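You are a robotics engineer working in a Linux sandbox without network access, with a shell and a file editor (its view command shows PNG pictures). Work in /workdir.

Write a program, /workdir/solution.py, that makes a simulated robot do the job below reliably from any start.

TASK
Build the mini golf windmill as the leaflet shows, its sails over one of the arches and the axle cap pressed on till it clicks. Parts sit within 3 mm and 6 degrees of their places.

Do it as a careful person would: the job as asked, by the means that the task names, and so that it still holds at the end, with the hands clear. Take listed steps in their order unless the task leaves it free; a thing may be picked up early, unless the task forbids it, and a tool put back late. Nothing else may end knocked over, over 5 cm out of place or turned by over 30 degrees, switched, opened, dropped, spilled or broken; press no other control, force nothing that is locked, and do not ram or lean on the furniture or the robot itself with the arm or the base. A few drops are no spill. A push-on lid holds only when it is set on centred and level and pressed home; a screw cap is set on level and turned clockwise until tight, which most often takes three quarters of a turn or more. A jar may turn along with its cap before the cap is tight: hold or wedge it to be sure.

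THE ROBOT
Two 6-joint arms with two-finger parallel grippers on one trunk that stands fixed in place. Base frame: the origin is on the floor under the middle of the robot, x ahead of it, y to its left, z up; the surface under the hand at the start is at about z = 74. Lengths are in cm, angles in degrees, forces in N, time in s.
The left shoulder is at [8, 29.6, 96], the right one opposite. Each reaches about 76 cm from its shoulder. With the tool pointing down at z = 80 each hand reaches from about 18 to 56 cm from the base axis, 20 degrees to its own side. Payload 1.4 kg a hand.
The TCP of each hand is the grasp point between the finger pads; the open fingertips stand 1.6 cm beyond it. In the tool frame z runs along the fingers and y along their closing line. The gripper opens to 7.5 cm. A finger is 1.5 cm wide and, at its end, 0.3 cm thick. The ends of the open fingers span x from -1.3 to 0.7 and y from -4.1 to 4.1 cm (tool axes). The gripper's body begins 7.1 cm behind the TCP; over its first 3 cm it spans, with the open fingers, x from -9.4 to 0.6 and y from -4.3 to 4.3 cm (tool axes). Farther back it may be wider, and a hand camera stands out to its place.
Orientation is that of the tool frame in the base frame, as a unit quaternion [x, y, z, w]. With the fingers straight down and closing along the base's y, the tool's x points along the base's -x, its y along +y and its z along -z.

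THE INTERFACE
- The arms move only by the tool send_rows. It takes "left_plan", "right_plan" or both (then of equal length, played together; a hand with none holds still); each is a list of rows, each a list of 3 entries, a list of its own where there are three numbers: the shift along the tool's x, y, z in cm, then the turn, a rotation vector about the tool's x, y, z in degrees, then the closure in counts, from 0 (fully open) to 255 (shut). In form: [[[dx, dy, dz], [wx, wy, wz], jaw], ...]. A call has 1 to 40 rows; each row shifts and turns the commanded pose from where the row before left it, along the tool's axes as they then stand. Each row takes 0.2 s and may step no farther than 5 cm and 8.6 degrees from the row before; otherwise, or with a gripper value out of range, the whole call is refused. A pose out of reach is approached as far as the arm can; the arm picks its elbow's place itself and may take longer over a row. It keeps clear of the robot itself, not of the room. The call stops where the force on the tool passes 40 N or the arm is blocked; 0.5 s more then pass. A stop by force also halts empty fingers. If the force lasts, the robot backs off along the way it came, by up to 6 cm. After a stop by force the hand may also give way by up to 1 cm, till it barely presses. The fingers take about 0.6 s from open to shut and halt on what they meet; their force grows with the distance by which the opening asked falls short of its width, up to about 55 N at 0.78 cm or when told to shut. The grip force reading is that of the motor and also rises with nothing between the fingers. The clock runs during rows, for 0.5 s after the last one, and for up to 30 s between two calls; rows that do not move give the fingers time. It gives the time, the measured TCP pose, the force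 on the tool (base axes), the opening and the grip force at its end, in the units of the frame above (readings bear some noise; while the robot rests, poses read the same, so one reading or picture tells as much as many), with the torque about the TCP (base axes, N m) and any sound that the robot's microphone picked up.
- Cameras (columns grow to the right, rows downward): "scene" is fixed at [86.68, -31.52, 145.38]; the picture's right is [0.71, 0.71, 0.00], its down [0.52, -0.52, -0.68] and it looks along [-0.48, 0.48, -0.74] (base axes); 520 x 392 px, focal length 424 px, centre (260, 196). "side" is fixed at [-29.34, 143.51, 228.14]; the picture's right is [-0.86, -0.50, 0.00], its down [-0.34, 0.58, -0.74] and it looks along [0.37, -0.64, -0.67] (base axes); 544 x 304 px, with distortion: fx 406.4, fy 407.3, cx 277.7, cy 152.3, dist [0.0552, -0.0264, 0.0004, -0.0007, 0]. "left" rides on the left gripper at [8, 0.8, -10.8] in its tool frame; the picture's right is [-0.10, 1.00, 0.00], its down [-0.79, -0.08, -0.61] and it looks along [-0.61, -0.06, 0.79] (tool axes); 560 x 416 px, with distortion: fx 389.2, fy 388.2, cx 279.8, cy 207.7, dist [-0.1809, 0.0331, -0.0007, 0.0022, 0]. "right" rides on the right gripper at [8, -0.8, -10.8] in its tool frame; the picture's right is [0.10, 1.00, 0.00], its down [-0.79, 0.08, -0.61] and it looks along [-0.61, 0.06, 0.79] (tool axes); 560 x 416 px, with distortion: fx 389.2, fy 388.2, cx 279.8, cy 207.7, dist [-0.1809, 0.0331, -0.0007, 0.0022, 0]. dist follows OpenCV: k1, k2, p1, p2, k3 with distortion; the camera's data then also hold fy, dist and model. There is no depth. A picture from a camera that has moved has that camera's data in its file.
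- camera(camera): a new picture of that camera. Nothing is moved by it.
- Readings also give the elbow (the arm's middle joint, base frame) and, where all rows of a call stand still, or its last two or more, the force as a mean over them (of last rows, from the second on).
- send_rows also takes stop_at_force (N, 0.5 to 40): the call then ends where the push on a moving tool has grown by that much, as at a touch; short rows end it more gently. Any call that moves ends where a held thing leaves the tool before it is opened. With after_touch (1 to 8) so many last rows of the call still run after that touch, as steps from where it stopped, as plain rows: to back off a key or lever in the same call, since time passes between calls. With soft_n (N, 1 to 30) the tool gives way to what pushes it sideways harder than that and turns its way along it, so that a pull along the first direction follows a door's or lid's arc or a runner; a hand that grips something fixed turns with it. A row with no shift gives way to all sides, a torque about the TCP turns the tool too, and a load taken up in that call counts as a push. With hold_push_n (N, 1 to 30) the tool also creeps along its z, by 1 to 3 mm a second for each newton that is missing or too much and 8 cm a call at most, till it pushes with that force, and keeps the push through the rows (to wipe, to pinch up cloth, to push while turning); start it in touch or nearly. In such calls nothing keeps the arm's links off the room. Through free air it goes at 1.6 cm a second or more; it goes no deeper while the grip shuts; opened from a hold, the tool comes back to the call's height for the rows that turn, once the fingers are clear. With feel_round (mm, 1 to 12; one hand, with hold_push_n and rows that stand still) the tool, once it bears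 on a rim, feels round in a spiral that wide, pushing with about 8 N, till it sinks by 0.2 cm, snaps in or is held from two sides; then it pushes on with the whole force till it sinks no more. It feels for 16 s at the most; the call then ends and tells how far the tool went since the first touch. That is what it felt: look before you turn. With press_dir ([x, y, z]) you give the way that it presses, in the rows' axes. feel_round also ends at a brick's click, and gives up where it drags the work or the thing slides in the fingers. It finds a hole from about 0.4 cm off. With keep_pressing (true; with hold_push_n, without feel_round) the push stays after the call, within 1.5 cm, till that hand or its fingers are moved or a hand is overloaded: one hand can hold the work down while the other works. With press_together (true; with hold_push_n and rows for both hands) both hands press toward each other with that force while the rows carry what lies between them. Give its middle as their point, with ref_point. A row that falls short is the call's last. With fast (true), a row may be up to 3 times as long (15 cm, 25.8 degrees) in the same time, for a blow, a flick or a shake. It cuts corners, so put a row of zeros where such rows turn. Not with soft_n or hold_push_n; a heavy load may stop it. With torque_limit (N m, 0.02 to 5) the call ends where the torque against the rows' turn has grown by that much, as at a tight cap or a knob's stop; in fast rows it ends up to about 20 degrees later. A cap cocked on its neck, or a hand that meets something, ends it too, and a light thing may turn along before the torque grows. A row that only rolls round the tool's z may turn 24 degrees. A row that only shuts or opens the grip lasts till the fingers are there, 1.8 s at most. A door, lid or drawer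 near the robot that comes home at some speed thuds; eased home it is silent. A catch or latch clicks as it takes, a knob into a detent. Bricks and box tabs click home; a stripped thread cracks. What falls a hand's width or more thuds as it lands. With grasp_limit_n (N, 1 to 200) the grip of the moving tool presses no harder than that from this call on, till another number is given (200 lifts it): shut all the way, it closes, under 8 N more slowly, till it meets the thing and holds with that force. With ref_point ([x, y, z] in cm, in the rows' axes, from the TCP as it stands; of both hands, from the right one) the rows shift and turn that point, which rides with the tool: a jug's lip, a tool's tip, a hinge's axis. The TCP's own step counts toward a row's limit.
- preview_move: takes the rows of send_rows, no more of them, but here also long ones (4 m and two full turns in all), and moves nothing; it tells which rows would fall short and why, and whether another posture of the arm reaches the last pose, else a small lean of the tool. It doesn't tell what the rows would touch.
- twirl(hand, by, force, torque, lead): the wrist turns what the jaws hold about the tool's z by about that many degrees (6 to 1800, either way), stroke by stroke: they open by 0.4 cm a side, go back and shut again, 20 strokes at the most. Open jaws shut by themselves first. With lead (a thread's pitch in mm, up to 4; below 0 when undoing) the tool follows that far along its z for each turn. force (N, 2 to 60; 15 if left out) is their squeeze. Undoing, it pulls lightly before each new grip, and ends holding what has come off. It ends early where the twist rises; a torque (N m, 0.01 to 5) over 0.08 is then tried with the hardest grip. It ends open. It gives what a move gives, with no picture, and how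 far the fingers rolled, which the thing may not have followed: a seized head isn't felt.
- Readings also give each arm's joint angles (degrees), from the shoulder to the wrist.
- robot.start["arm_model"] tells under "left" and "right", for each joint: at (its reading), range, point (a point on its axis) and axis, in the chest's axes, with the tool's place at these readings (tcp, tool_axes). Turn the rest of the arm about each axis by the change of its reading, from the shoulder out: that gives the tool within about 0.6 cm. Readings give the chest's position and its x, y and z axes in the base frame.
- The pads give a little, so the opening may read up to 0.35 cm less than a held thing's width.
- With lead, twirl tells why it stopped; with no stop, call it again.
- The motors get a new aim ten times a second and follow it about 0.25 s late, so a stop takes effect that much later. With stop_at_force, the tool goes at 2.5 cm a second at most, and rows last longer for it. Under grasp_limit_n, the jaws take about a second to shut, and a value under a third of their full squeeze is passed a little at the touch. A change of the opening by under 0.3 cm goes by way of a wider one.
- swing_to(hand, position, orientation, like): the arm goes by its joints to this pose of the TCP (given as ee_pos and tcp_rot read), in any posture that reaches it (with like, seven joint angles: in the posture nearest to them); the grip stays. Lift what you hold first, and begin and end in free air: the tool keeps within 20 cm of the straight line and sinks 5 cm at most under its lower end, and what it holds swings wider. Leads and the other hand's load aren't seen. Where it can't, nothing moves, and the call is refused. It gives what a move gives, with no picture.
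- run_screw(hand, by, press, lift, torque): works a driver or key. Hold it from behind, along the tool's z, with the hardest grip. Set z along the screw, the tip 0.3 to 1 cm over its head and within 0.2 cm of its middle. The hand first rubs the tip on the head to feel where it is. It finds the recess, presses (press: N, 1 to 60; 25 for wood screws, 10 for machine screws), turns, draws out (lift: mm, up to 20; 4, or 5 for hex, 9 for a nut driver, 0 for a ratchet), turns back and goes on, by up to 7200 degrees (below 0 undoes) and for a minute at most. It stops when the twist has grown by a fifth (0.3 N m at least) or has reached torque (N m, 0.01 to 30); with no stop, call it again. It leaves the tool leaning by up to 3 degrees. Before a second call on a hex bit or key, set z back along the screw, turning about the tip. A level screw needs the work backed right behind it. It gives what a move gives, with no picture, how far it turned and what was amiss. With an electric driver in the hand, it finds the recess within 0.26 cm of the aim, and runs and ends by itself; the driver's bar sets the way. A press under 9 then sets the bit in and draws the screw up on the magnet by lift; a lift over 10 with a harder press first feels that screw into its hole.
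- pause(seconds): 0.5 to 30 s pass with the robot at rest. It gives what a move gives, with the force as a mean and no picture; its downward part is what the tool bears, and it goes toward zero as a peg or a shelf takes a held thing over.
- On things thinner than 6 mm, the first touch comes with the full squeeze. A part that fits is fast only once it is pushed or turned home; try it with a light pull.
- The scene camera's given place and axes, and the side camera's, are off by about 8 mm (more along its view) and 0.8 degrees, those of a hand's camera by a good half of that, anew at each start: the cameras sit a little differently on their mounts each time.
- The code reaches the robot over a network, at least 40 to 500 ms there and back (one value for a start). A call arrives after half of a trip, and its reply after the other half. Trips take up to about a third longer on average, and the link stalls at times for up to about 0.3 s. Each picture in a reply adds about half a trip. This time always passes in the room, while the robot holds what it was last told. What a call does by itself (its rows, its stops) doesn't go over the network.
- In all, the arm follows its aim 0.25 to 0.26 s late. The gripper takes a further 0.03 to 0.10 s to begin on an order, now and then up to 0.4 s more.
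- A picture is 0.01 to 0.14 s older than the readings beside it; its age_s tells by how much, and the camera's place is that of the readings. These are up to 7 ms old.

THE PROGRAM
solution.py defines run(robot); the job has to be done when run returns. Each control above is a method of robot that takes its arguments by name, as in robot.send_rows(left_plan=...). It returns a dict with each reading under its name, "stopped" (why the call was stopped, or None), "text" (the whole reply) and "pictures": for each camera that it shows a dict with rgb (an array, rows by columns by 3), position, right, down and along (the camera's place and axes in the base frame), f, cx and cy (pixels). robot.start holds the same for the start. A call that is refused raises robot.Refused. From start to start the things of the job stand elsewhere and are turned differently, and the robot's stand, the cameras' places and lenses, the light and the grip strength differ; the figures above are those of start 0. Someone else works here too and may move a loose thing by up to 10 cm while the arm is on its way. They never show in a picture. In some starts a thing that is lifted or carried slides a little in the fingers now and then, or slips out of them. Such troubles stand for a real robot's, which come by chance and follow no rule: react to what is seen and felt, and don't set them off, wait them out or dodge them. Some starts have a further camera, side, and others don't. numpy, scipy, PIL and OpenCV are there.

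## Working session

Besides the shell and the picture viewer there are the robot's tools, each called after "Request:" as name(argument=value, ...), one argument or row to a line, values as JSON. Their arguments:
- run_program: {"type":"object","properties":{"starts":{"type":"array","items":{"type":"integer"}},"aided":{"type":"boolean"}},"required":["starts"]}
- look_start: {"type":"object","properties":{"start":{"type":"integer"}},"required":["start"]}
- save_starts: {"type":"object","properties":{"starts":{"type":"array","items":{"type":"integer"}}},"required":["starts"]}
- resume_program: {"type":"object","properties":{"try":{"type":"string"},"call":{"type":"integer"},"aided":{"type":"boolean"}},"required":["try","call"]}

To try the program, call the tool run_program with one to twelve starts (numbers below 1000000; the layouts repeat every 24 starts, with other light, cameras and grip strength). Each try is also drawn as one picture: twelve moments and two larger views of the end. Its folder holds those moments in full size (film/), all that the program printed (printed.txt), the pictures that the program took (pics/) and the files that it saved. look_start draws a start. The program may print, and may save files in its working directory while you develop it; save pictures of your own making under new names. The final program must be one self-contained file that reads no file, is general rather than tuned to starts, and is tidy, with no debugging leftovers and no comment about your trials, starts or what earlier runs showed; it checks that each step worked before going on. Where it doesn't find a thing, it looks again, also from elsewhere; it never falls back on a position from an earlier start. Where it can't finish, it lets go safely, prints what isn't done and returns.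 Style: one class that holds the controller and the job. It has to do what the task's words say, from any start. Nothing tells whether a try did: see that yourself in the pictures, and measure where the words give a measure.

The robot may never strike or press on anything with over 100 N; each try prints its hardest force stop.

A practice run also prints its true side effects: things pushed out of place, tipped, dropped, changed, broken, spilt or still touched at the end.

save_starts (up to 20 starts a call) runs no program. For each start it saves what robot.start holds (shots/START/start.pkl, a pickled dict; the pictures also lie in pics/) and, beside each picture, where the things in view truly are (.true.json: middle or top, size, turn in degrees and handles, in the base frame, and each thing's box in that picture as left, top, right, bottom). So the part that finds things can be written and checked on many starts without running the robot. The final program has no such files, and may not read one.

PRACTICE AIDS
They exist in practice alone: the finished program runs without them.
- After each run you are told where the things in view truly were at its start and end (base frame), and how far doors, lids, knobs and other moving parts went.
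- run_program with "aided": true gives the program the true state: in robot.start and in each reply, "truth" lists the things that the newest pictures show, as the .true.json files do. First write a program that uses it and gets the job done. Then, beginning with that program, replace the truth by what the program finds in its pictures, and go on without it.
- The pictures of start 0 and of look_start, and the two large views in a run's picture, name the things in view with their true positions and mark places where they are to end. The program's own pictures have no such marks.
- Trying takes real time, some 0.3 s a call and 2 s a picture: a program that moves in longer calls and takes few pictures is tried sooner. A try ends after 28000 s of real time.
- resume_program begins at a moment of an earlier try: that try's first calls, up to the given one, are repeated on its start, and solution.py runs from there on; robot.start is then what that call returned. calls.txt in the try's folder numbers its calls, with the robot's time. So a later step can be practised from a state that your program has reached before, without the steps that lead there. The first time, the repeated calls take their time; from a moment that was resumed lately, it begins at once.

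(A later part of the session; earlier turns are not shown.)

```bash
cd /workdir; cat src/i_job.py
```

```text
    def look_around(self, spot):
        """Views of a spot from three sides, taken by the nearest empty hand."""
        arm = min(self.arms.values(), key=lambda arm: (bool(arm.held), norm(apply(arm.base, arm.links[0]) - spot)))
        if not self.other(arm).held:
            self.withdraw(self.other(arm))
        views = []
        for direction in self.rng.normal([[-0.3, -0.7, 1], [-1, 0, 1], [-0.3, 0.7, 1]], 0.12):
            with contextlib.suppress(Trouble):
                views += self.look_at(arm, spot, direction)
        return views or self.look(*self.fixed)

    def search(self, part):
        """Looks for a part: where it was, below that place and on its way to its seat first, then
        round about, also as it would lean on something, and then everywhere."""
        last, part.lost = part.T, True
        hints = [] if last is None else list(shifted(last, np.outer(np.arange(0, max(last[2, 3], 1), 1.2), -Z)))
        if part.origin is not None:
            seats, way = self.seats(part)
            for seat in seats[:max(1, len(seats) // len(part.twins))]:
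                hints += list(shifted(seat, np.outer(np.arange(0, part.gates[0] + 0.5), -way)))
            hints.append(part.origin)
        if last is not None:
            views = self.look_around(last[:3, 3] * [1, 1, 0.6])
            self.detect(part, views, hints, last[:2, 3], (16, 16))
            if part.lost:
                turns = turn(Z, self.rng.uniform(0, 360, 600)) @ np.resize(part.rests, (600, 3, 3))
                turns = rot(self.rng.normal(0, [0.35, 0.35, 0], (600, 3))) @ turns
                self.sweep(part, views, turns, last[:2, 3], (10, 10), 0.6, 12)
        if part.lost:
            self.detect(part, views := self.scan(lean=0.3), hints)
        if part.lost:
            raise Trouble(f"the {part.name} can't be found")
        part.steady = last is not None and norm(gap(part.T, last)[:3]) < 0.5
        self.tell_ends(part, views)
        self.log("FOUND", part.name, part.T[:3, 3], part.T[2, :3], part.steady, self.tru(part)[:34], lvl=0)  #dbg

    def tell_ends(self, part, views):
        """Turns the cap's pose over if its cork-lined open end is seen where its top should be."""
        if part.kind == "cap" and part.origin is not None and not self.is_engaged(part):
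            vote, others = 0, [body for body in self.known() if body is not part]
            for view, (side, T) in itertools.product(views, [(1, part.T), (-1, part.T @ CAP_OVER)]):
                points = apply(T, np.c_[circle(0, 0, 0.8, 12), np.full(12, CAP_HEIGHT)])
                tones = sample(view.tones, project(view, points))[sees(view, points, others)]
                facing = T[:3, 2] @ unit(view.T[:3, 3] - points[0])
                vote += side * max(facing - 0.25, 0) * np.tanh((tones[:, 1] + 0.42) / 0.15).sum()
            self.log("ends", vote)  #dbg
            if vote > 0.5:
                part.T = part.T @ CAP_OVER

    def inspect(self):
        """Checks that all that has been built is still in its place, and looks for what isn't."""
        built = [body for body in self.bodies.values() if body.done]
        views = self.look_around(np.mean([body.T[:3, 3] for body in built], 0))
        for body in built if views else []:
            before, trial = body.T, self.try_pose(body, views, body.T, spread(0.3, 2))
            self.log("inspect", body.name, "%.2f/%d" % (trial.share, trial.expected), dg(gap(trial.T, before)))  #dbg
            if trial.expected > 60 and trial.share > 0.7:
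                body.T, body.lost = trial.T, False
            elif trial.expected > 60:
                with contextlib.suppress(Trouble):
                    self.search(body)
            if trial.expected > 60 and body is not self.base:
                body.done = not body.lost and self.is_in_place(body)
            body.share = 1.0
            for rider in self.riders(body) if body.done else []:
                rider.T = body.T @ inv(before) @ rider.T
        self.bodies["cap"].done &= abs(self.skew()) < 4 * DEGREE
        self.log("SKEW %.1f" % (self.skew() / DEGREE), lvl=0)  #dbg

    # ------------------------------------------------------------ picking up

    def reach_costs(self, arm, tools, widths, hulls, back):
        """The cost of standing at each of the tool poses, and of coming there from `back`."""
        q, before = joints_for(arm, tools), joints_for(arm, shifted(tools, back))
        cost = strain(arm, q) + 0.5 * strain(arm, before)
        for width in np.unique(widths):
            some = np.isfinite(cost) & (widths == width)
            if some.any():
                room, bulk = np.minimum(clearance(arm, q[some], width, hulls),
                                        clearance(arm, before[some], width, hulls))
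                heap = clearance(arm, q[some], width, self.clutter())[1]
                tightness = np.exp(-bulk.clip(0) / 0.6) + 0.5 * np.exp(-room.clip(0) / 0.15)
                cost[some] += np.where(room < 0, np.inf, tightness + 0.3 * (1 - heap).clip(0))
        return cost

    def seat_of(self, part):
        """Where the part is to end. What goes onto the plain walls follows their top edges."""
        seat = self.bodies[part.on].T @ part.seat
        if part.kind in ("arched wall", "deck"):
            base, first, second = (apply(body.T, WALL_HEIGHT * Z) for body in [self.base] + self.parts[:2])
            return shifted(seat, (first + second) / 2 - base)
        return seat

    def seats(self, part):
        """The equal poses that the part may make for, and the way in which it goes there."""
        seat = self.seat_of(part)
        offset = shifted(part.slant, -part.detour * X) if self.holder(part) else pose()
        return seat @ offset @ part.ends, -seat[:3, 2]

    def seat_costs(self, arm, part, grasps, widths, credit=0.2):
        """The cost of fitting the part: by the way it is let go, by end pose and by grasp. `credit`
        is the share of the detour that counts toward the arm's reach."""
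        seat, hulls, costs = self.seat_of(part), self.obstacles(part), []
        for short, slant, detour, cost in part.releases:
            tools = (seat @ pose(short * Z) @ slant @ part.ends)[:, None] @ grasps
            back = seat[:3, :3] @ [-credit * detour, 0, part.gates[0] + 2 - short]
            costs.append(cost + self.reach_costs(arm, tools, widths + 1.2, hulls, back))
        return np.array(costs)

    def onward_costs(self, part):
        """For each arm, the cost of fitting the part once it is held in each grasp of each twin:
        by that arm itself, by handing it over, or by taking it anew."""
        direct = {name: self.seat_costs(arm, part, part.grasps, part.widths).min((0, 1)) + part.costs
                  for name, arm in self.arms.items()}
        costs, grasps = {}, part.twins[:, None] @ part.grasps
        for name, arm in self.arms.items():
            costs[name] = np.tile(np.minimum(direct[name], NEW_GRASP + part.costs), (len(grasps), 1))
            taker = direct[self.other(arm).name]
            good = np.argsort(taker)[:max(1, (taker < taker.min() + 1.5).sum())]
            for i in good[::len(good) // 8 + 1]:
                room = hands_apart(grasps, part.widths, part.grasps[i], part.widths[i])
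                costs[name] = np.minimum(costs[name], HAND_OVER + taker[i] + part.costs + crowding(room))
        return costs

    def way_up(self, part):
        """The way out of the part's place: straight up, unless its seat or the robot's stand is near."""
        if self.is_engaged(part):
            return -self.seats(part)[1]
        room = distance(part.T[:3, 3] * [1, 1, 0] + 7 * Z, hulls_of(self.stand))
        return unit(Z + X * np.clip(1 - room / 4.5, 0, 0.8))

    def plan_grasp(self, part):
        """The arm and the grasp that suit both the part's place and its seat best. With each setback,
        chance has more of a say."""
        options, grasps, onward = [], part.twins[:, None] @ part.grasps, self.onward_costs(part)
        for arm in self.arms.values():
            pick = self.reach_costs(arm, shifted(part.T, 0.15 * Z) @ grasps, part.widths + 2, self.obstacles(part),
                                    4.5 * self.way_up(part))
            eyes = apply(part.T @ grasps, [arm.mount[:3, 3]]).reshape(-1, 3)
            blind = screened(eyes, part.T[:3, 3], hulls_of(self.stand)).reshape(pick.shape)
            cost = pick + onward[arm.name] + 0.4 * blind + 0.25 * self.setbacks * self.rng.random(pick.shape)
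            twin, i = np.unravel_index(cost.argmin(), cost.shape)
            options.append((cost.min(), arm, grasps[twin, i], part.widths[i]))
            self.log("plan", part.name, arm.name, "%.2f = %.2f + %.2f" % (cost.min(), pick[twin, i], onward[arm.name][twin, i]), "best %.2f %.2f" % (pick.min(), onward[arm.name].min()), apply(part.grasps[i], PAD), part.grasps[i][:3, 2])  #dbg
        cost, *choice = min(options, key=lambda option: option[0])
        if not np.isfinite(cost):
            raise Trouble(f"no hand can take the {part.name} to its place")
        return choice

    def confirm(self, arm, part, may_be_hidden):
        """Measures anew the part that the hand is about to take."""
        for cameras in ([arm.name], [*self.arms, *self.fixed]):
            part.cov = part.cov + spread([0.2, 0.2, 0.05], [0.5, 0.5, 2])
            self.look(*cameras, seek=[part])
            self.log("confirm", part.name, "%.2f/%d" % (part.share, part.expected), part.T[:3, 3], self.tru(part))  #dbg
            if part.steady or (part.share > 0.65 if part.expected > 12 else may_be_hidden):
                return
        raise Trouble(f"the {part.name} isn't seen where it was")

    def close_on(self, arm, part, grasp, width):
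        """Shuts the fingers on the part. Gives its pose in the tool's frame."""
        grip = inv(arm.tool) @ part.T
        self.grip(arm, 0, grasp_limit_n=SQUEEZE[part.kind])
        self.log("gripped", arm.width, self.reply[arm.name + "_finger_force"], dg(gap(grip, inv(grasp))))  #dbg
        if max(0.3, width - 0.45) < arm.width < width + 0.3:
            return nudge(inv(grasp), gap(grip, inv(grasp)) * [1, 0, 1, 0, 1, 0])
        self.grip(arm, width + 2)
        raise Trouble(f"the fingers missed the {part.name}")

    def pick_up(self, part):
        """Takes hold of the part, and lifts it unless it is already on its way into its seat."""
        arm, grasp, width = self.plan_grasp(part)
        tool, lift = part.T @ grasp, self.way_up(part)
        up = unit(across(lift, tool[:3, 1]))
        above = 1.5 + (apply(part.T, part.shape.points) @ up).max() - (apply(tool, FINGER_TIP) @ up).min()
        self.withdraw(self.other(arm))
        self.open(arm, width + 2)
        self.travel(arm, joints_for(arm, shifted(tool, above * up)))
        for height, step in ((0.7, 0.5), (0, 0.25)):
            self.confirm(arm, part, may_be_hidden=height == 0)
            if not self.creep(arm, shifted(part.T @ grasp, height * up), PAD, -up, step):
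                self.relax(arm)
                if norm(gap(part.T @ grasp, arm.tool)[:3]) > 0.5:
                    raise Trouble(f"the fingers met something on their way to the {part.name}")
        arm.grip = self.close_on(arm, part, grasp, width)
        arm.held, arm.way_out, part.steady, part.detour = part, lift, False, 0
        if not self.is_engaged(part):
            part.origin = part.T if part.origin is None else part.origin
            self.glide(arm, shifted(arm.tool, 4.5 * lift), speed=2.5)
        return arm

    def plan_meeting(self, giver, part):
        """A posture in which to offer the held part, and the grasp with which the other hand takes it.
        None if there are none."""
        taker, grasps = self.other(giver), (part.twins[:, None] @ part.grasps).reshape(-1, 4, 4)
        widths = np.tile(part.widths, len(part.twins))
        cost = self.onward_costs(part)[taker.name].ravel()
        cost += crowding(hands_apart(grasps, widths, inv(giver.grip), giver.width))
        some = np.argsort(cost + self.rng.random(len(cost)))[:150]
        turns = Rotation.random(3000, random_state=self.rng).as_matrix()
        offers = solve(giver, pose(self.rng.normal([38, 0, 2], [4, 7, 4], (3000, 3)), turns))
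        offers = offers[strain(giver, offers) < 0.4]
        offers = offers[clearance(giver, offers, OPENING, self.obstacles(), self.load(giver))[0] > 3]
        tools = (tool_at(giver, offers) @ giver.grip)[:, None] @ grasps[some]
        q = joints_for(taker, np.array([tools, tools @ pose(-5 * Z)]))
        total = cost[some] + strain(taker, q).sum(0) + strain(giver, offers)[:, None]
        for i, k in zip(*np.unravel_index(np.argsort(total, axis=None)[:300], total.shape)):
            hulls = self.obstacles() + arm_hulls(giver, offers[i], giver.width)
            if total[i, k] < NEW_GRASP and clearance(taker, q[:, i, k], widths[some[k]] + 2, hulls)[1].min() > 1:
                self.log("MEET", part.name, total[i, k], offers[i] / DEGREE, q[0, i, k] / DEGREE, apply(grasps[some[k]], PAD), lvl=0)  #dbg
                return offers[i], grasps[some[k]], widths[some[k]]
        return None

    def examine(self, arm, part):
        """Has the other hand look from the side at how the part lies in the fingers."""
        other = self.other(arm)
        self.open(other)
        self.travel(other, self.viewpoint(other, apply(part.T, part.shape.middle),
                                          lambda back: -2 * abs(back @ arm.tool[:3, 1]) - back[:, 2]))
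        self.tell_ends(part, self.measure(arm, part, with_seat=False))
        arm.grip = inv(arm.tool) @ part.T

    def hand_over(self, giver, part, offer, grasp, width):
        """Passes the part to the other hand."""
        taker = self.other(giver)
        self.withdraw(taker)
        self.travel(giver, offer)
        self.examine(giver, part)
        self.open(taker, width + 2)
        self.travel(taker, joints_for(taker, part.T @ grasp @ pose(-5 * Z)))
        for short, step in ((2.8, 0.5), (0.7, 0.4), (0, 0.25)):
            part.cov = spread([0.08, 0.2, 0.08], 0.5, giver.tool)
            self.look(*self.arms, seek=[part])
            self.log("meeting", part.name, "%.2f/%d" % (part.share, part.expected), self.tru(part))  #dbg
            tool = part.T @ grasp @ pose(-short * Z)
            if not self.creep(taker, tool, PAD, tool[:3, 2], step):
                raise Trouble(f"the fingers met something on their way to the {part.name}")
        taker.grip = self.close_on(taker, part, grasp, width)
        giver.held, giver.way_out, taker.held = None, -giver.tool[:3, 2], part
        self.let_go(giver)
        return taker

    # ------------------------------------------------------------ fitting

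    def goal_of(self, part):
        """Of the equal poses in which the part may end, the nearest to its present one."""
        seats, way = self.seats(part)
        goal = seats[norm(gap(seats, part.T)[:, 3:], axis=1).argmin()]
        return goal @ pose(R=rot(Z * part.round * rotvec(inv(goal) @ part.T))), way
< truncated lines 250-370 >
...           self.watch(arm, part, stray=True)
            else:
                self.measure(arm, part)
        raise Trouble(f"the {part.name} doesn't find its way in")

    def skew(self):
        """The turn about the tower that would bring the axle straight over the arch."""
        return rotvec(inv(self.bodies["head"].T) @ self.base.T)[2]

    def straighten(self, arm, part):
        """Turns the head straight by the held part on its axle."""
        head = self.bodies[part.on]
        for allowed in (1.3, 1.8, 2.2):
            if abs(self.skew()) > allowed * DEGREE:
                self.log("STRAIGHTEN", part.name, self.skew() / DEGREE)  #dbg
                move = head.T @ pose(R=rot(Z * self.skew())) @ inv(head.T)
                for body in [head] + self.riders(head):
                    body.T = move @ body.T
                tool = move @ arm.tool
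                self.glide(arm, tool, speed=0.6)
                self.creep(arm, tool, apply(arm.grip, part.tip), self.seats(part)[1], within=0.06)
                self.measure(arm, part)

    def relax(self, arm, motors=None):
        """Lets the command fall back to where the arm is, or to these angles, so that it no longer presses."""
        self.send(arm, np.linspace(arm.command, arm.motors if motors is None else motors, 4)[1:])

    @staticmethod
    def push(arm, force):
        """By how much each command has to lead so that the fingertips press with this force."""
        return jacobian(arm, PAD)[:3].T @ force / 100 / STIFFNESS

    def press(self, arm, way):
        """Presses for a moment."""
        self.send(arm, arm.command + np.outer([0.5, 1, 1, 1, 0.5, 0], self.push(arm, way * SEATING_FORCE)))

    def touch(self, arms, tools, width, way, body):
        """Brings one of the hands, along the way, to the best of these tool poses on the body."""
        options = []
        for arm in arms:
            other = self.other(arm)
            hulls = self.obstacles(body) + (arm_hulls(other, other.q, other.width) if other.held else [])
            cost = self.reach_costs(arm, body.T @ np.array([t[0] for t in tools]), width, hulls, -2 * way)
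            cost += [t[2] for t in tools]
            options.append((cost.min(), arm, tools[cost.argmin()][0]))
        cost, arm, tool = min(options, key=lambda option: option[0])
        self.log("touch", body.name, arm.name, cost, tool[:3, 2])  #dbg
        if not np.isfinite(cost):
            raise Trouble(f"no hand can bear on the {body.name}")
        if not self.other(arm).held:
            self.withdraw(self.other(arm))
        self.open(arm, width)
        self.travel(arm, joints_for(arm, shifted(body.T @ tool, -2 * way)))
        self.look(*self.arms)
        self.creep(arm, body.T @ tool, PAD, way, step=0.25)
        return arm

    def squeeze(self, arm, helper, way):
        """Presses both hands toward each other, ever harder till a sound is heard, and eases off."""
        start, end = apply(arm.tool, PAD), apply(helper.tool, PAD)

        def harder(hand, line):
            aside = across(start - apply(hand.tool, PAD), line)
            steering = np.linalg.solve(jacobian(hand, PAD), np.r_[limited(0.5 * aside, 0.1), 0, 0, 0])
            return hand.command + np.outer([0.5, 1], self.push(hand, 3 * line) + steering)

        for force in range(3, 61, 3):
            self.send(arm, harder(arm, unit(end - start)), helper, harder(helper, unit(start - end)))
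            self.log("squeeze", force, arm.force, helper.force, arm.tool[:3, 3], helper.tool[:3, 3])  #dbg
            if self.clicked or -arm.force @ way > 28 or norm(apply(arm.tool, PAD) - start) > 0.6 + 0.02 * force:
                break
        for _ in range(2):
            self.send(arm, np.linspace(arm.command, arm.motors, 4)[1:],
                      helper, np.linspace(helper.command, helper.motors, 4)[1:])
            self.log("squeeze", 0, arm.force, helper.force, arm.tool[:3, 3], helper.tool[:3, 3])  #dbg

    def click_on(self, arm, cap):
        """Presses the cap home while the other hand's shut fingers back the head, and lets it go."""
        head, helper = self.bodies[cap.on], self.other(arm)
        self.straighten(arm, cap)
        if not self.clicked:
            way = self.seats(cap)[1]
            self.touch([helper], backstops(helper.side), 0, -way, head)
            self.creep(arm, shifted(self.goal_of(cap)[0], -0.2 * way) @ inv(arm.grip), PAD, way, steer=0.3)
            self.squeeze(arm, helper, way)
            self.back_off(helper)
            if not self.clicked:
                raise Trouble("the cap didn't click")
        self.let_go(arm)
        cap.T = self.goal_of(cap)[0]

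    def let_go(self, arm):
        arm.held = None
        self.grip(arm, arm.width + 1.2)
        self.back_off(arm)

    def back_off(self, arm):
        """Draws the hand back the way it came, until it has room."""
        if not arm.in_step:
            self.get_in_step(arm)
        way, arm.way_out = arm.way_out, None
        if way is not None:
            tools = shifted(arm.tool, np.outer(np.arange(12), way))
            q = joints_for(arm, tools)
            count = 1 + np.isfinite(strain(arm, q[1:])).cumprod().sum()
            if count > 1:
                other = self.other(arm)
                hulls = self.obstacles() + arm_hulls(other, other.q, other.width)
                room = clearance(arm, q[:count], arm.width, hulls, self.load(arm))[0]
                if room[0] < 1.5:
                    self.glide(arm, tools[room.clip(None, 1.5).argmax()])

    def sits_well(self, part, doubt):
        """Measures a part that was let go, from other sides too if it doesn't seem to be in its place."""
        part.cov, seek = spread([0.1, 0.1, doubt], [1, 1, 2], part.T), [part]
        if part.on == "head":
            part.cov, self.bodies["head"].cov = spread(0.3, 2), spread([0.2, 0.2, 0.1], [0.5, 0.8, 2.5])
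            seek.append(self.bodies["head"])
        self.look(*self.arms, seek=seek)
        self.log("sits", part.name, "%.2f/%d" % (part.share, part.expected), self.misfit(part), "skew %.1f" % (self.skew() / DEGREE), self.tru(part))  #dbg
        if part.share < 0.6 or not self.is_seated(part):
            self.search(part)
        return self.is_seated(part)

    def push_home(self, arm, part):
        """Lowers the threaded part into its seat, presses it down and lets it go."""
        self.advance(arm, part, part.short, steer=0.3)
        if self.misfit(part)[0] > part.gates[-1] - 0.3:
            raise Trouble(f"the {part.name} hasn't gone in")
        goal, way = self.goal_of(part)
        if not part.short:
            self.press(arm, way)
        self.let_go(arm)
        if part.short:
            part.T = shifted(goal, -way * part.short / 2)

    def slide_on(self, arm, part):
        """Hangs the threaded part on the axle and pushes it along loose, so that it can't jam."""
        depth = part.gates[0] - 1.2
        if self.misfit(part)[0] > depth:
            self.advance(arm, part, depth, 0.05 * Z, steer=0.3)
        if self.misfit(part)[0] > depth + 0.3:
            raise Trouble(f"the {part.name} hasn't gone onto the axle")
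        self.straighten(arm, part)
        (goal, way), tips = self.goal_of(part), apply(arm.tool, FINGER_TIP * (X + Z))
        back = goal[:3, 3] - way * part.shape.points[:, 2].max()
        tool = shifted(arm.tool, back - tips[(tips @ way).argmax()])
        arm.held = None
        self.grip(arm, arm.width + 1.2)
        self.creep(arm, shifted(tool, -way * (self.misfit(part)[0] + 0.6)), PAD, -way, within=0.1)
        self.grip(arm, 1.5)
        self.creep(arm, shifted(tool, 0.1 * way), PAD, way, steer=0.4)
        part.T = goal
        self.back_off(arm)

    def insert(self, arm, part):
        """Fits the held part and lets it go. True if it then sits in its place."""
        arm = self.carry(arm, part)
        self.watch(arm, part, stray=self.setbacks > 0)
        misfit = self.misfit(part)
        for gate in part.gates:
            if (misfit > [gate - 0.3, 0.3, 3]).any() and not self.clicked:
                self.thread(arm, part, gate)
            if part.detour:
                self.advance(arm, part, part.gates[-1] + 1.2)
                part.detour = 0
        finish = self.click_on if part.kind == "cap" else self.slide_on if part.on == "head" else self.push_home
        finish(arm, part)
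        return self.sits_well(part, 0.2 + part.short / 2)

    def is_finished(self, part):
        if part.kind == "cap":
            return self.clicked and abs(self.skew()) < min(2.2 + 0.3 * self.setbacks, 3.5) * DEGREE
        return self.is_seated(part) or (part.on == "head" and self.clicked)

    def install(self, part):
        """One step of the leaflet, from whatever state an earlier attempt has left."""
        for arm in self.arms.values():
            if arm.held and (arm.held is not part or self.setbacks == 4):
                self.put_down(arm)
        if self.holder(part) and not self.is_engaged(part):
            self.examine(self.holder(part), part)
        if not self.holder(part) and (part.lost or self.setbacks):
            self.search(part)
        if self.holder(part) or not self.is_finished(part):
            if not self.insert(self.holder(part) or self.pick_up(part), part) and part.kind == "arched wall":
                self.tamp(part)
            if not self.is_finished(part):
                raise Trouble(f"the {part.name} doesn't sit as it should")
        if part.on != "head":  # of its equal poses, the one from which the next part's seat is counted
            part.T = part.T @ inv(self.goal_of(part)[0]) @ self.seats(part)[0][0]
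        part.done = True
        self.log("RESULT", part.name, self.misfit(part), self.tru(part))  #dbg
        self.save(part.name + " done")  #dbg

    def next_part(self):
        """The first part that is missing, unless later ones are in its way."""
        missing = next((part for part in self.parts if not part.done), None)
        later = self.parts[self.parts.index(missing):] if missing else []
        return None if any(part.done and part.kind != missing.kind for part in later) else missing

    def proceed(self):
        """Takes stock of the hands and, in doubt, of the mill, and fits the next part."""
        self.read(self.robot.pause(seconds=1.5))
        for arm in self.arms.values():
            if arm.held and arm.width < 0.25:
                arm.held.lost, arm.held = True, None
        if self.setbacks in (2, 5) or any(body.done and body.share < 0.6 and body.expected > 40
                                          for body in self.bodies.values()):
            self.inspect()
        if self.next_part():
            self.install(self.next_part())
        if not self.next_part():
            self.inspect()

    def tamp(self, part):
        """Pushes an arched wall home with the fingertips, if it has got stuck in its slots."""
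        if (self.misfit(part) > [part.gates[-1], 0.8, 10]).any():
            return
        goal, way = self.goal_of(part)
        tools = pinches(WALL_HEIGHT * Z, Y, 4, np.arange(0, 41, 10), floor=WALL_HEIGHT)
        arm = self.touch(self.arms.values(), tools, 4, way, part)
        self.log("TAMP", self.misfit(part), lvl=0)  #dbg
        self.creep(arm, goal @ inv(part.T) @ arm.tool, PAD, way, step=0.3, steer=0.3)
        self.press(arm, way)
        part.T = goal
        self.back_off(arm)
        self.sits_well(part, 0.5)

    def free_place(self, arm, part, count=30000):
        """The tool's pose that sets the held part down: where it came from, or else on the board.
        The squat spacer and cap may be let go leaning, since they then fall upright."""
        headings, spin = turn(Z, self.rng.uniform(0, 360, (2, count)))
        leans = self.rng.uniform(0, 42, count) * (part.kind in ("spacer", "cap"))
        rests = self.rng.integers(len(part.rests), size=count)
        turns = headings @ turn(X, leans) @ spin @ np.array(part.rests)[rests]
        places = pose(np.c_[self.rng.uniform(-1, 1, (count, 2)) * (BOARD_HALF - 3),
                            BOARD_TOP - (turns[:, 2] @ part.shape.points.T).min(1)], turns)
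        places = np.concatenate([[part.origin], places @ self.rng.choice(part.twins, count)])
        tools, cost = places @ inv(arm.grip), np.r_[0, 1 + leans / 40 + 3 * (rests > 0)]
        some = np.isfinite(strain(arm, joints_for(arm, tools))) & (tools[:, 2, 2] < 0.2)
        places, tools, cost = places[some], tools[some], cost[some]
        things = [h for body in self.known() if body not in (part, self.board) for h in hulls_of(body)]
        room = distance(apply(places, part.shape.points[::7]), things + list(hulls_of(self.board)[1:])).min(1)
        cost += np.where(cost > 0, np.where(room > 1, 0.5 * (4 - room).clip(0), np.inf), 0)
        cost += self.reach_costs(arm, shifted(tools, 0.3 * Z), arm.width + 1.2, self.obstacles(), 4.5 * Z)
        self.log("place", cost.min(), np.isfinite(cost).sum())  #dbg
        if not np.isfinite(cost).any():
            raise Trouble(f"there is no place for the {part.name}")
        return tools[(cost + 0.3 * self.setbacks * self.rng.random(len(cost))).argmin()]

    def put_down(self, arm):
        """Leaves the held part where it is if its seat bears it, and else at a free place."""
        part = arm.held
        if self.misfit(part)[0] > part.gates[0] - 0.5 or not self.is_engaged(part):
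            tool = self.free_place(arm, part)
            self.withdraw(self.other(arm))
            self.travel(arm, joints_for(arm, shifted(tool, 4.5 * Z)))
            self.look(arm.name)
            self.creep(arm, tool, PAD, -Z)
        self.relax(arm)
        self.let_go(arm)

    def persist(self, attempts, step, *arguments):
        """Carries out a step, and again if something goes wrong. False if it never worked."""
        for self.setbacks in range(attempts):
            try:
                step(*arguments)
                return True
            except (Trouble, ValueError, self.robot.Refused) as trouble:
                print(f"Setback: {trouble}")
                self.log("TROUBLE", trouble)  #dbg
                self.save("trouble %d" % _L.n)  #dbg
        return False

    def build(self):
        """Goes through the leaflet as far as it can, and leaves the hands empty and clear."""
        if self.persist(3, self.survey):
            for _ in range(2 * len(self.parts)):
                if not (self.next_part() and self.persist(8, self.proceed)):
                    break
        for arm in self.arms.values():
            if arm.held:
                self.persist(3, self.put_down, arm)
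        for arm in self.arms.values():
            self.persist(3, self.withdraw, arm)
        missing = [part.name for part in self.parts if not part.done]
        print(f"Not done: {', '.join(missing)}." if missing else "The windmill is built.")


def run(robot):
    WindmillBuilder(robot).build()
```

```bash
cd /workdir; sed -n 248,372p src/i_job.py
```

```text
        goal = seats[norm(gap(seats, part.T)[:, 3:], axis=1).argmin()]
        return goal @ pose(R=rot(Z * part.round * rotvec(inv(goal) @ part.T))), way

    def misfit(self, part, aside=0.0):
        """How far the part's leading end is before its seat and beside its way, and its tilt."""
        goal, way = self.goal_of(part)
        d = gap(part.T @ pose(part.tip), shifted(goal, aside) @ pose(part.tip))
        return np.array([-d[:3] @ way, norm(across(d[:3], way)), norm(d[3:]) / DEGREE])

    def is_engaged(self, part):
        return (self.misfit(part) < [part.gates[0] + 0.3, 1, 20]).all()

    def is_in_place(self, part):
        """Whether a fitted part hasn't come loose again. Those on the axle may slide along it, and
        can't leave it once the cap has clicked."""
        if part.on == "head":
            return self.clicked or (self.misfit(part) < [1.5, 1, 12]).all()
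        return (self.misfit(part) < [0.5, 0.5, 7]).all()

    def is_seated(self, part):
        return (self.misfit(part) < [0.25, 0.3, 5]).all()

    def carry(self, arm, part):
        """Settles how the held part will be let go, and brings it before its seat. Gives the arm
        that then holds it."""
        for hand_overs in range(4):
            cost, engaged = self.seat_costs(arm, part, inv(arm.grip)[None], arm.width, 0.7), self.is_engaged(part)
            release, end, _ = np.unravel_index(cost.argmin(), cost.shape)
            part.short, part.slant, detour, _ = part.releases[release]
            self.log("end", part.name, cost.min((1, 2)))  #dbg
            if engaged:
                return arm
            if cost.min() < HAND_OVER + 3 + hand_overs:
                part.detour = detour
                seats, way = self.seats(part)
                self.withdraw(self.other(arm))
                self.travel(arm, joints_for(arm, shifted(seats[end] @ inv(arm.grip), -way * (part.gates[0] + 2))))
                return arm
            if not (meeting := self.plan_meeting(arm, part) or self.plan_meeting(arm, part)):
                break
            arm = self.hand_over(arm, part, *meeting)
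        self.put_down(arm)
        raise Trouble(f"the {part.name} lay badly in the fingers")

    def watch(self, arm, part, stray):
        """Sets the other hand's camera where it sees from the side how the part goes in, or from
        somewhat elsewhere if it is to `stray`."""
        (goal, way), other = self.goal_of(part), self.other(arm)
        tool = shifted(goal, -way * part.short) @ inv(arm.grip)
        target = apply(goal, part.tip) - way * min(part.gates[0] + 1, 6)
        side = unit(np.cross(way, apply(tool, arm.mount[:3, 3]) - target))
        side = unit(side + 0.6 * stray * unit(across(self.rng.normal(size=3), side)))
        posture = np.where(np.isfinite(joints_for(arm, tool)).all(), joints_for(arm, tool), arm.q)
        self.open(other)
        self.travel(other, self.viewpoint(other, target, lambda back: 3 * (1 - abs(back @ side)),
                                          avoid=arm_hulls(arm, posture, arm.width)))
        self.log("observer", other.name, unit((other.tool @ other.mount)[:3, 3] - target), "side", side)  #dbg
        self.save(part.name + " again" * bool(stray))  #dbg
        self.measure(arm, part)

    def measure(self, arm, part, with_seat=True):
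        """Measures the held part and its seat with both hands' cameras."""
        grip, support = arm.grip, self.bodies[part.on]
        for doubt in (1, 4):
            part.cov = doubt ** 2 * spread([0.35, 0.15 / doubt, 0.35], [1, 2, 1], arm.tool)
            yielding = with_seat and (support.kind == "head" or doubt > 1)
            sway = doubt * spread([0.3, 0.1, 0.1], [0.4, 0.8, 1]) if yielding else spread(0.06, 0.2)
            support.cov = support.cov + sway
            views = self.look(*self.arms, seek=[part] + [support] * yielding)
            self.log("measure", part.name, "%.2f/%d %.2f/%d" % (part.share, part.expected, support.share, support.expected), dg(gap(part.T @ pose(part.tip), self.goal_of(part)[0] @ pose(part.tip))), "slid", dg(gap(arm.grip, grip)), "on", support.T[:3, 3], self.tru(part))  #dbg
            if min(part.share, support.share if with_seat else 1) > (0.7 if doubt == 1 else 0.55):
                return views
            arm.grip = grip
        raise Trouble(f"the {part.name} or its seat isn't seen where it should be")

    def advance(self, arm, part, depth, aside=0.0, **pace):
        """Brings the held part to this distance from its seat, and measures it there. False if its
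        way was barred; the arm then stops pressing and lets the part come straight again."""
        goal, way = self.goal_of(part)
        tool, tip, free = shifted(goal, aside) @ inv(arm.grip), apply(arm.grip, part.tip), True
        if self.misfit(part)[0] < depth - 0.3:
            self.creep(arm, shifted(tool, -way * depth), tip, -way)
            arm.way_out = -way
        elif not (free := self.creep(arm, shifted(tool, -way * depth), tip, way, **pace)):
            self.log("BARRED", part.name, self.misfit(part))  #dbg
            straight = joints_for(arm, shifted(tool, -way * self.misfit(part)[0]))
            self.relax(arm, motors_for(arm, straight)[0] if np.isfinite(strain(arm, straight)) else arm.motors)
        self.measure(arm, part)
        return free

    def line_up(self, arm, part, gate, aside):
        """Sets the held part straight and centred just before the opening. False if that fails."""
        if not self.advance(arm, part, gate + 0.7, aside):
            return False
        if self.misfit(part)[2] > 2:
            goal, way = self.goal_of(part)
            self.glide(arm, shifted(goal, -way * (gate + 0.9)) @ inv(arm.grip), speed=1)
            self.measure(arm, part)
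        for allowed in (0.08, 0.11, 0.2):
            if not self.advance(arm, part, gate + 0.25, aside, step=0.15, within=0.05):
                break
            if self.misfit(part, aside)[1] < allowed:
                return True
        return False

    def thread(self, arm, part, gate):
        """Leads the held part into the opening that lies this far from its seat. At the axle it aims
        a little high, since a mill that is pushed tips back and so lifts the axle into the hole."""
        for attempt in range(5):
            way = self.seats(part)[1]
            aside = np.clip(0.05 * (attempt - 1), 0, 0.12) * unit(across(self.rng.normal(size=3), way))
            aside += 0.13 * across(Z, way)
            lined_up = self.line_up(arm, part, gate, aside)
            start = shifted(arm.tool, -way * max(gate + 1.5 - self.misfit(part)[0], 0.8))
            if lined_up:
                self.advance(arm, part, gate - 0.6, aside, step=0.18)
                if self.misfit(part)[0] < gate - 0.3:
                    return
            self.log("RETRY", part.name, gate, self.misfit(part), lvl=0)  #dbg
            self.creep(arm, start, apply(arm.grip, part.tip), -way)
            arm.way_out = -way
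            if attempt % 2 == 0:
                self.watch(arm, part, stray=True)
            else:
                self.measure(arm, part)
```

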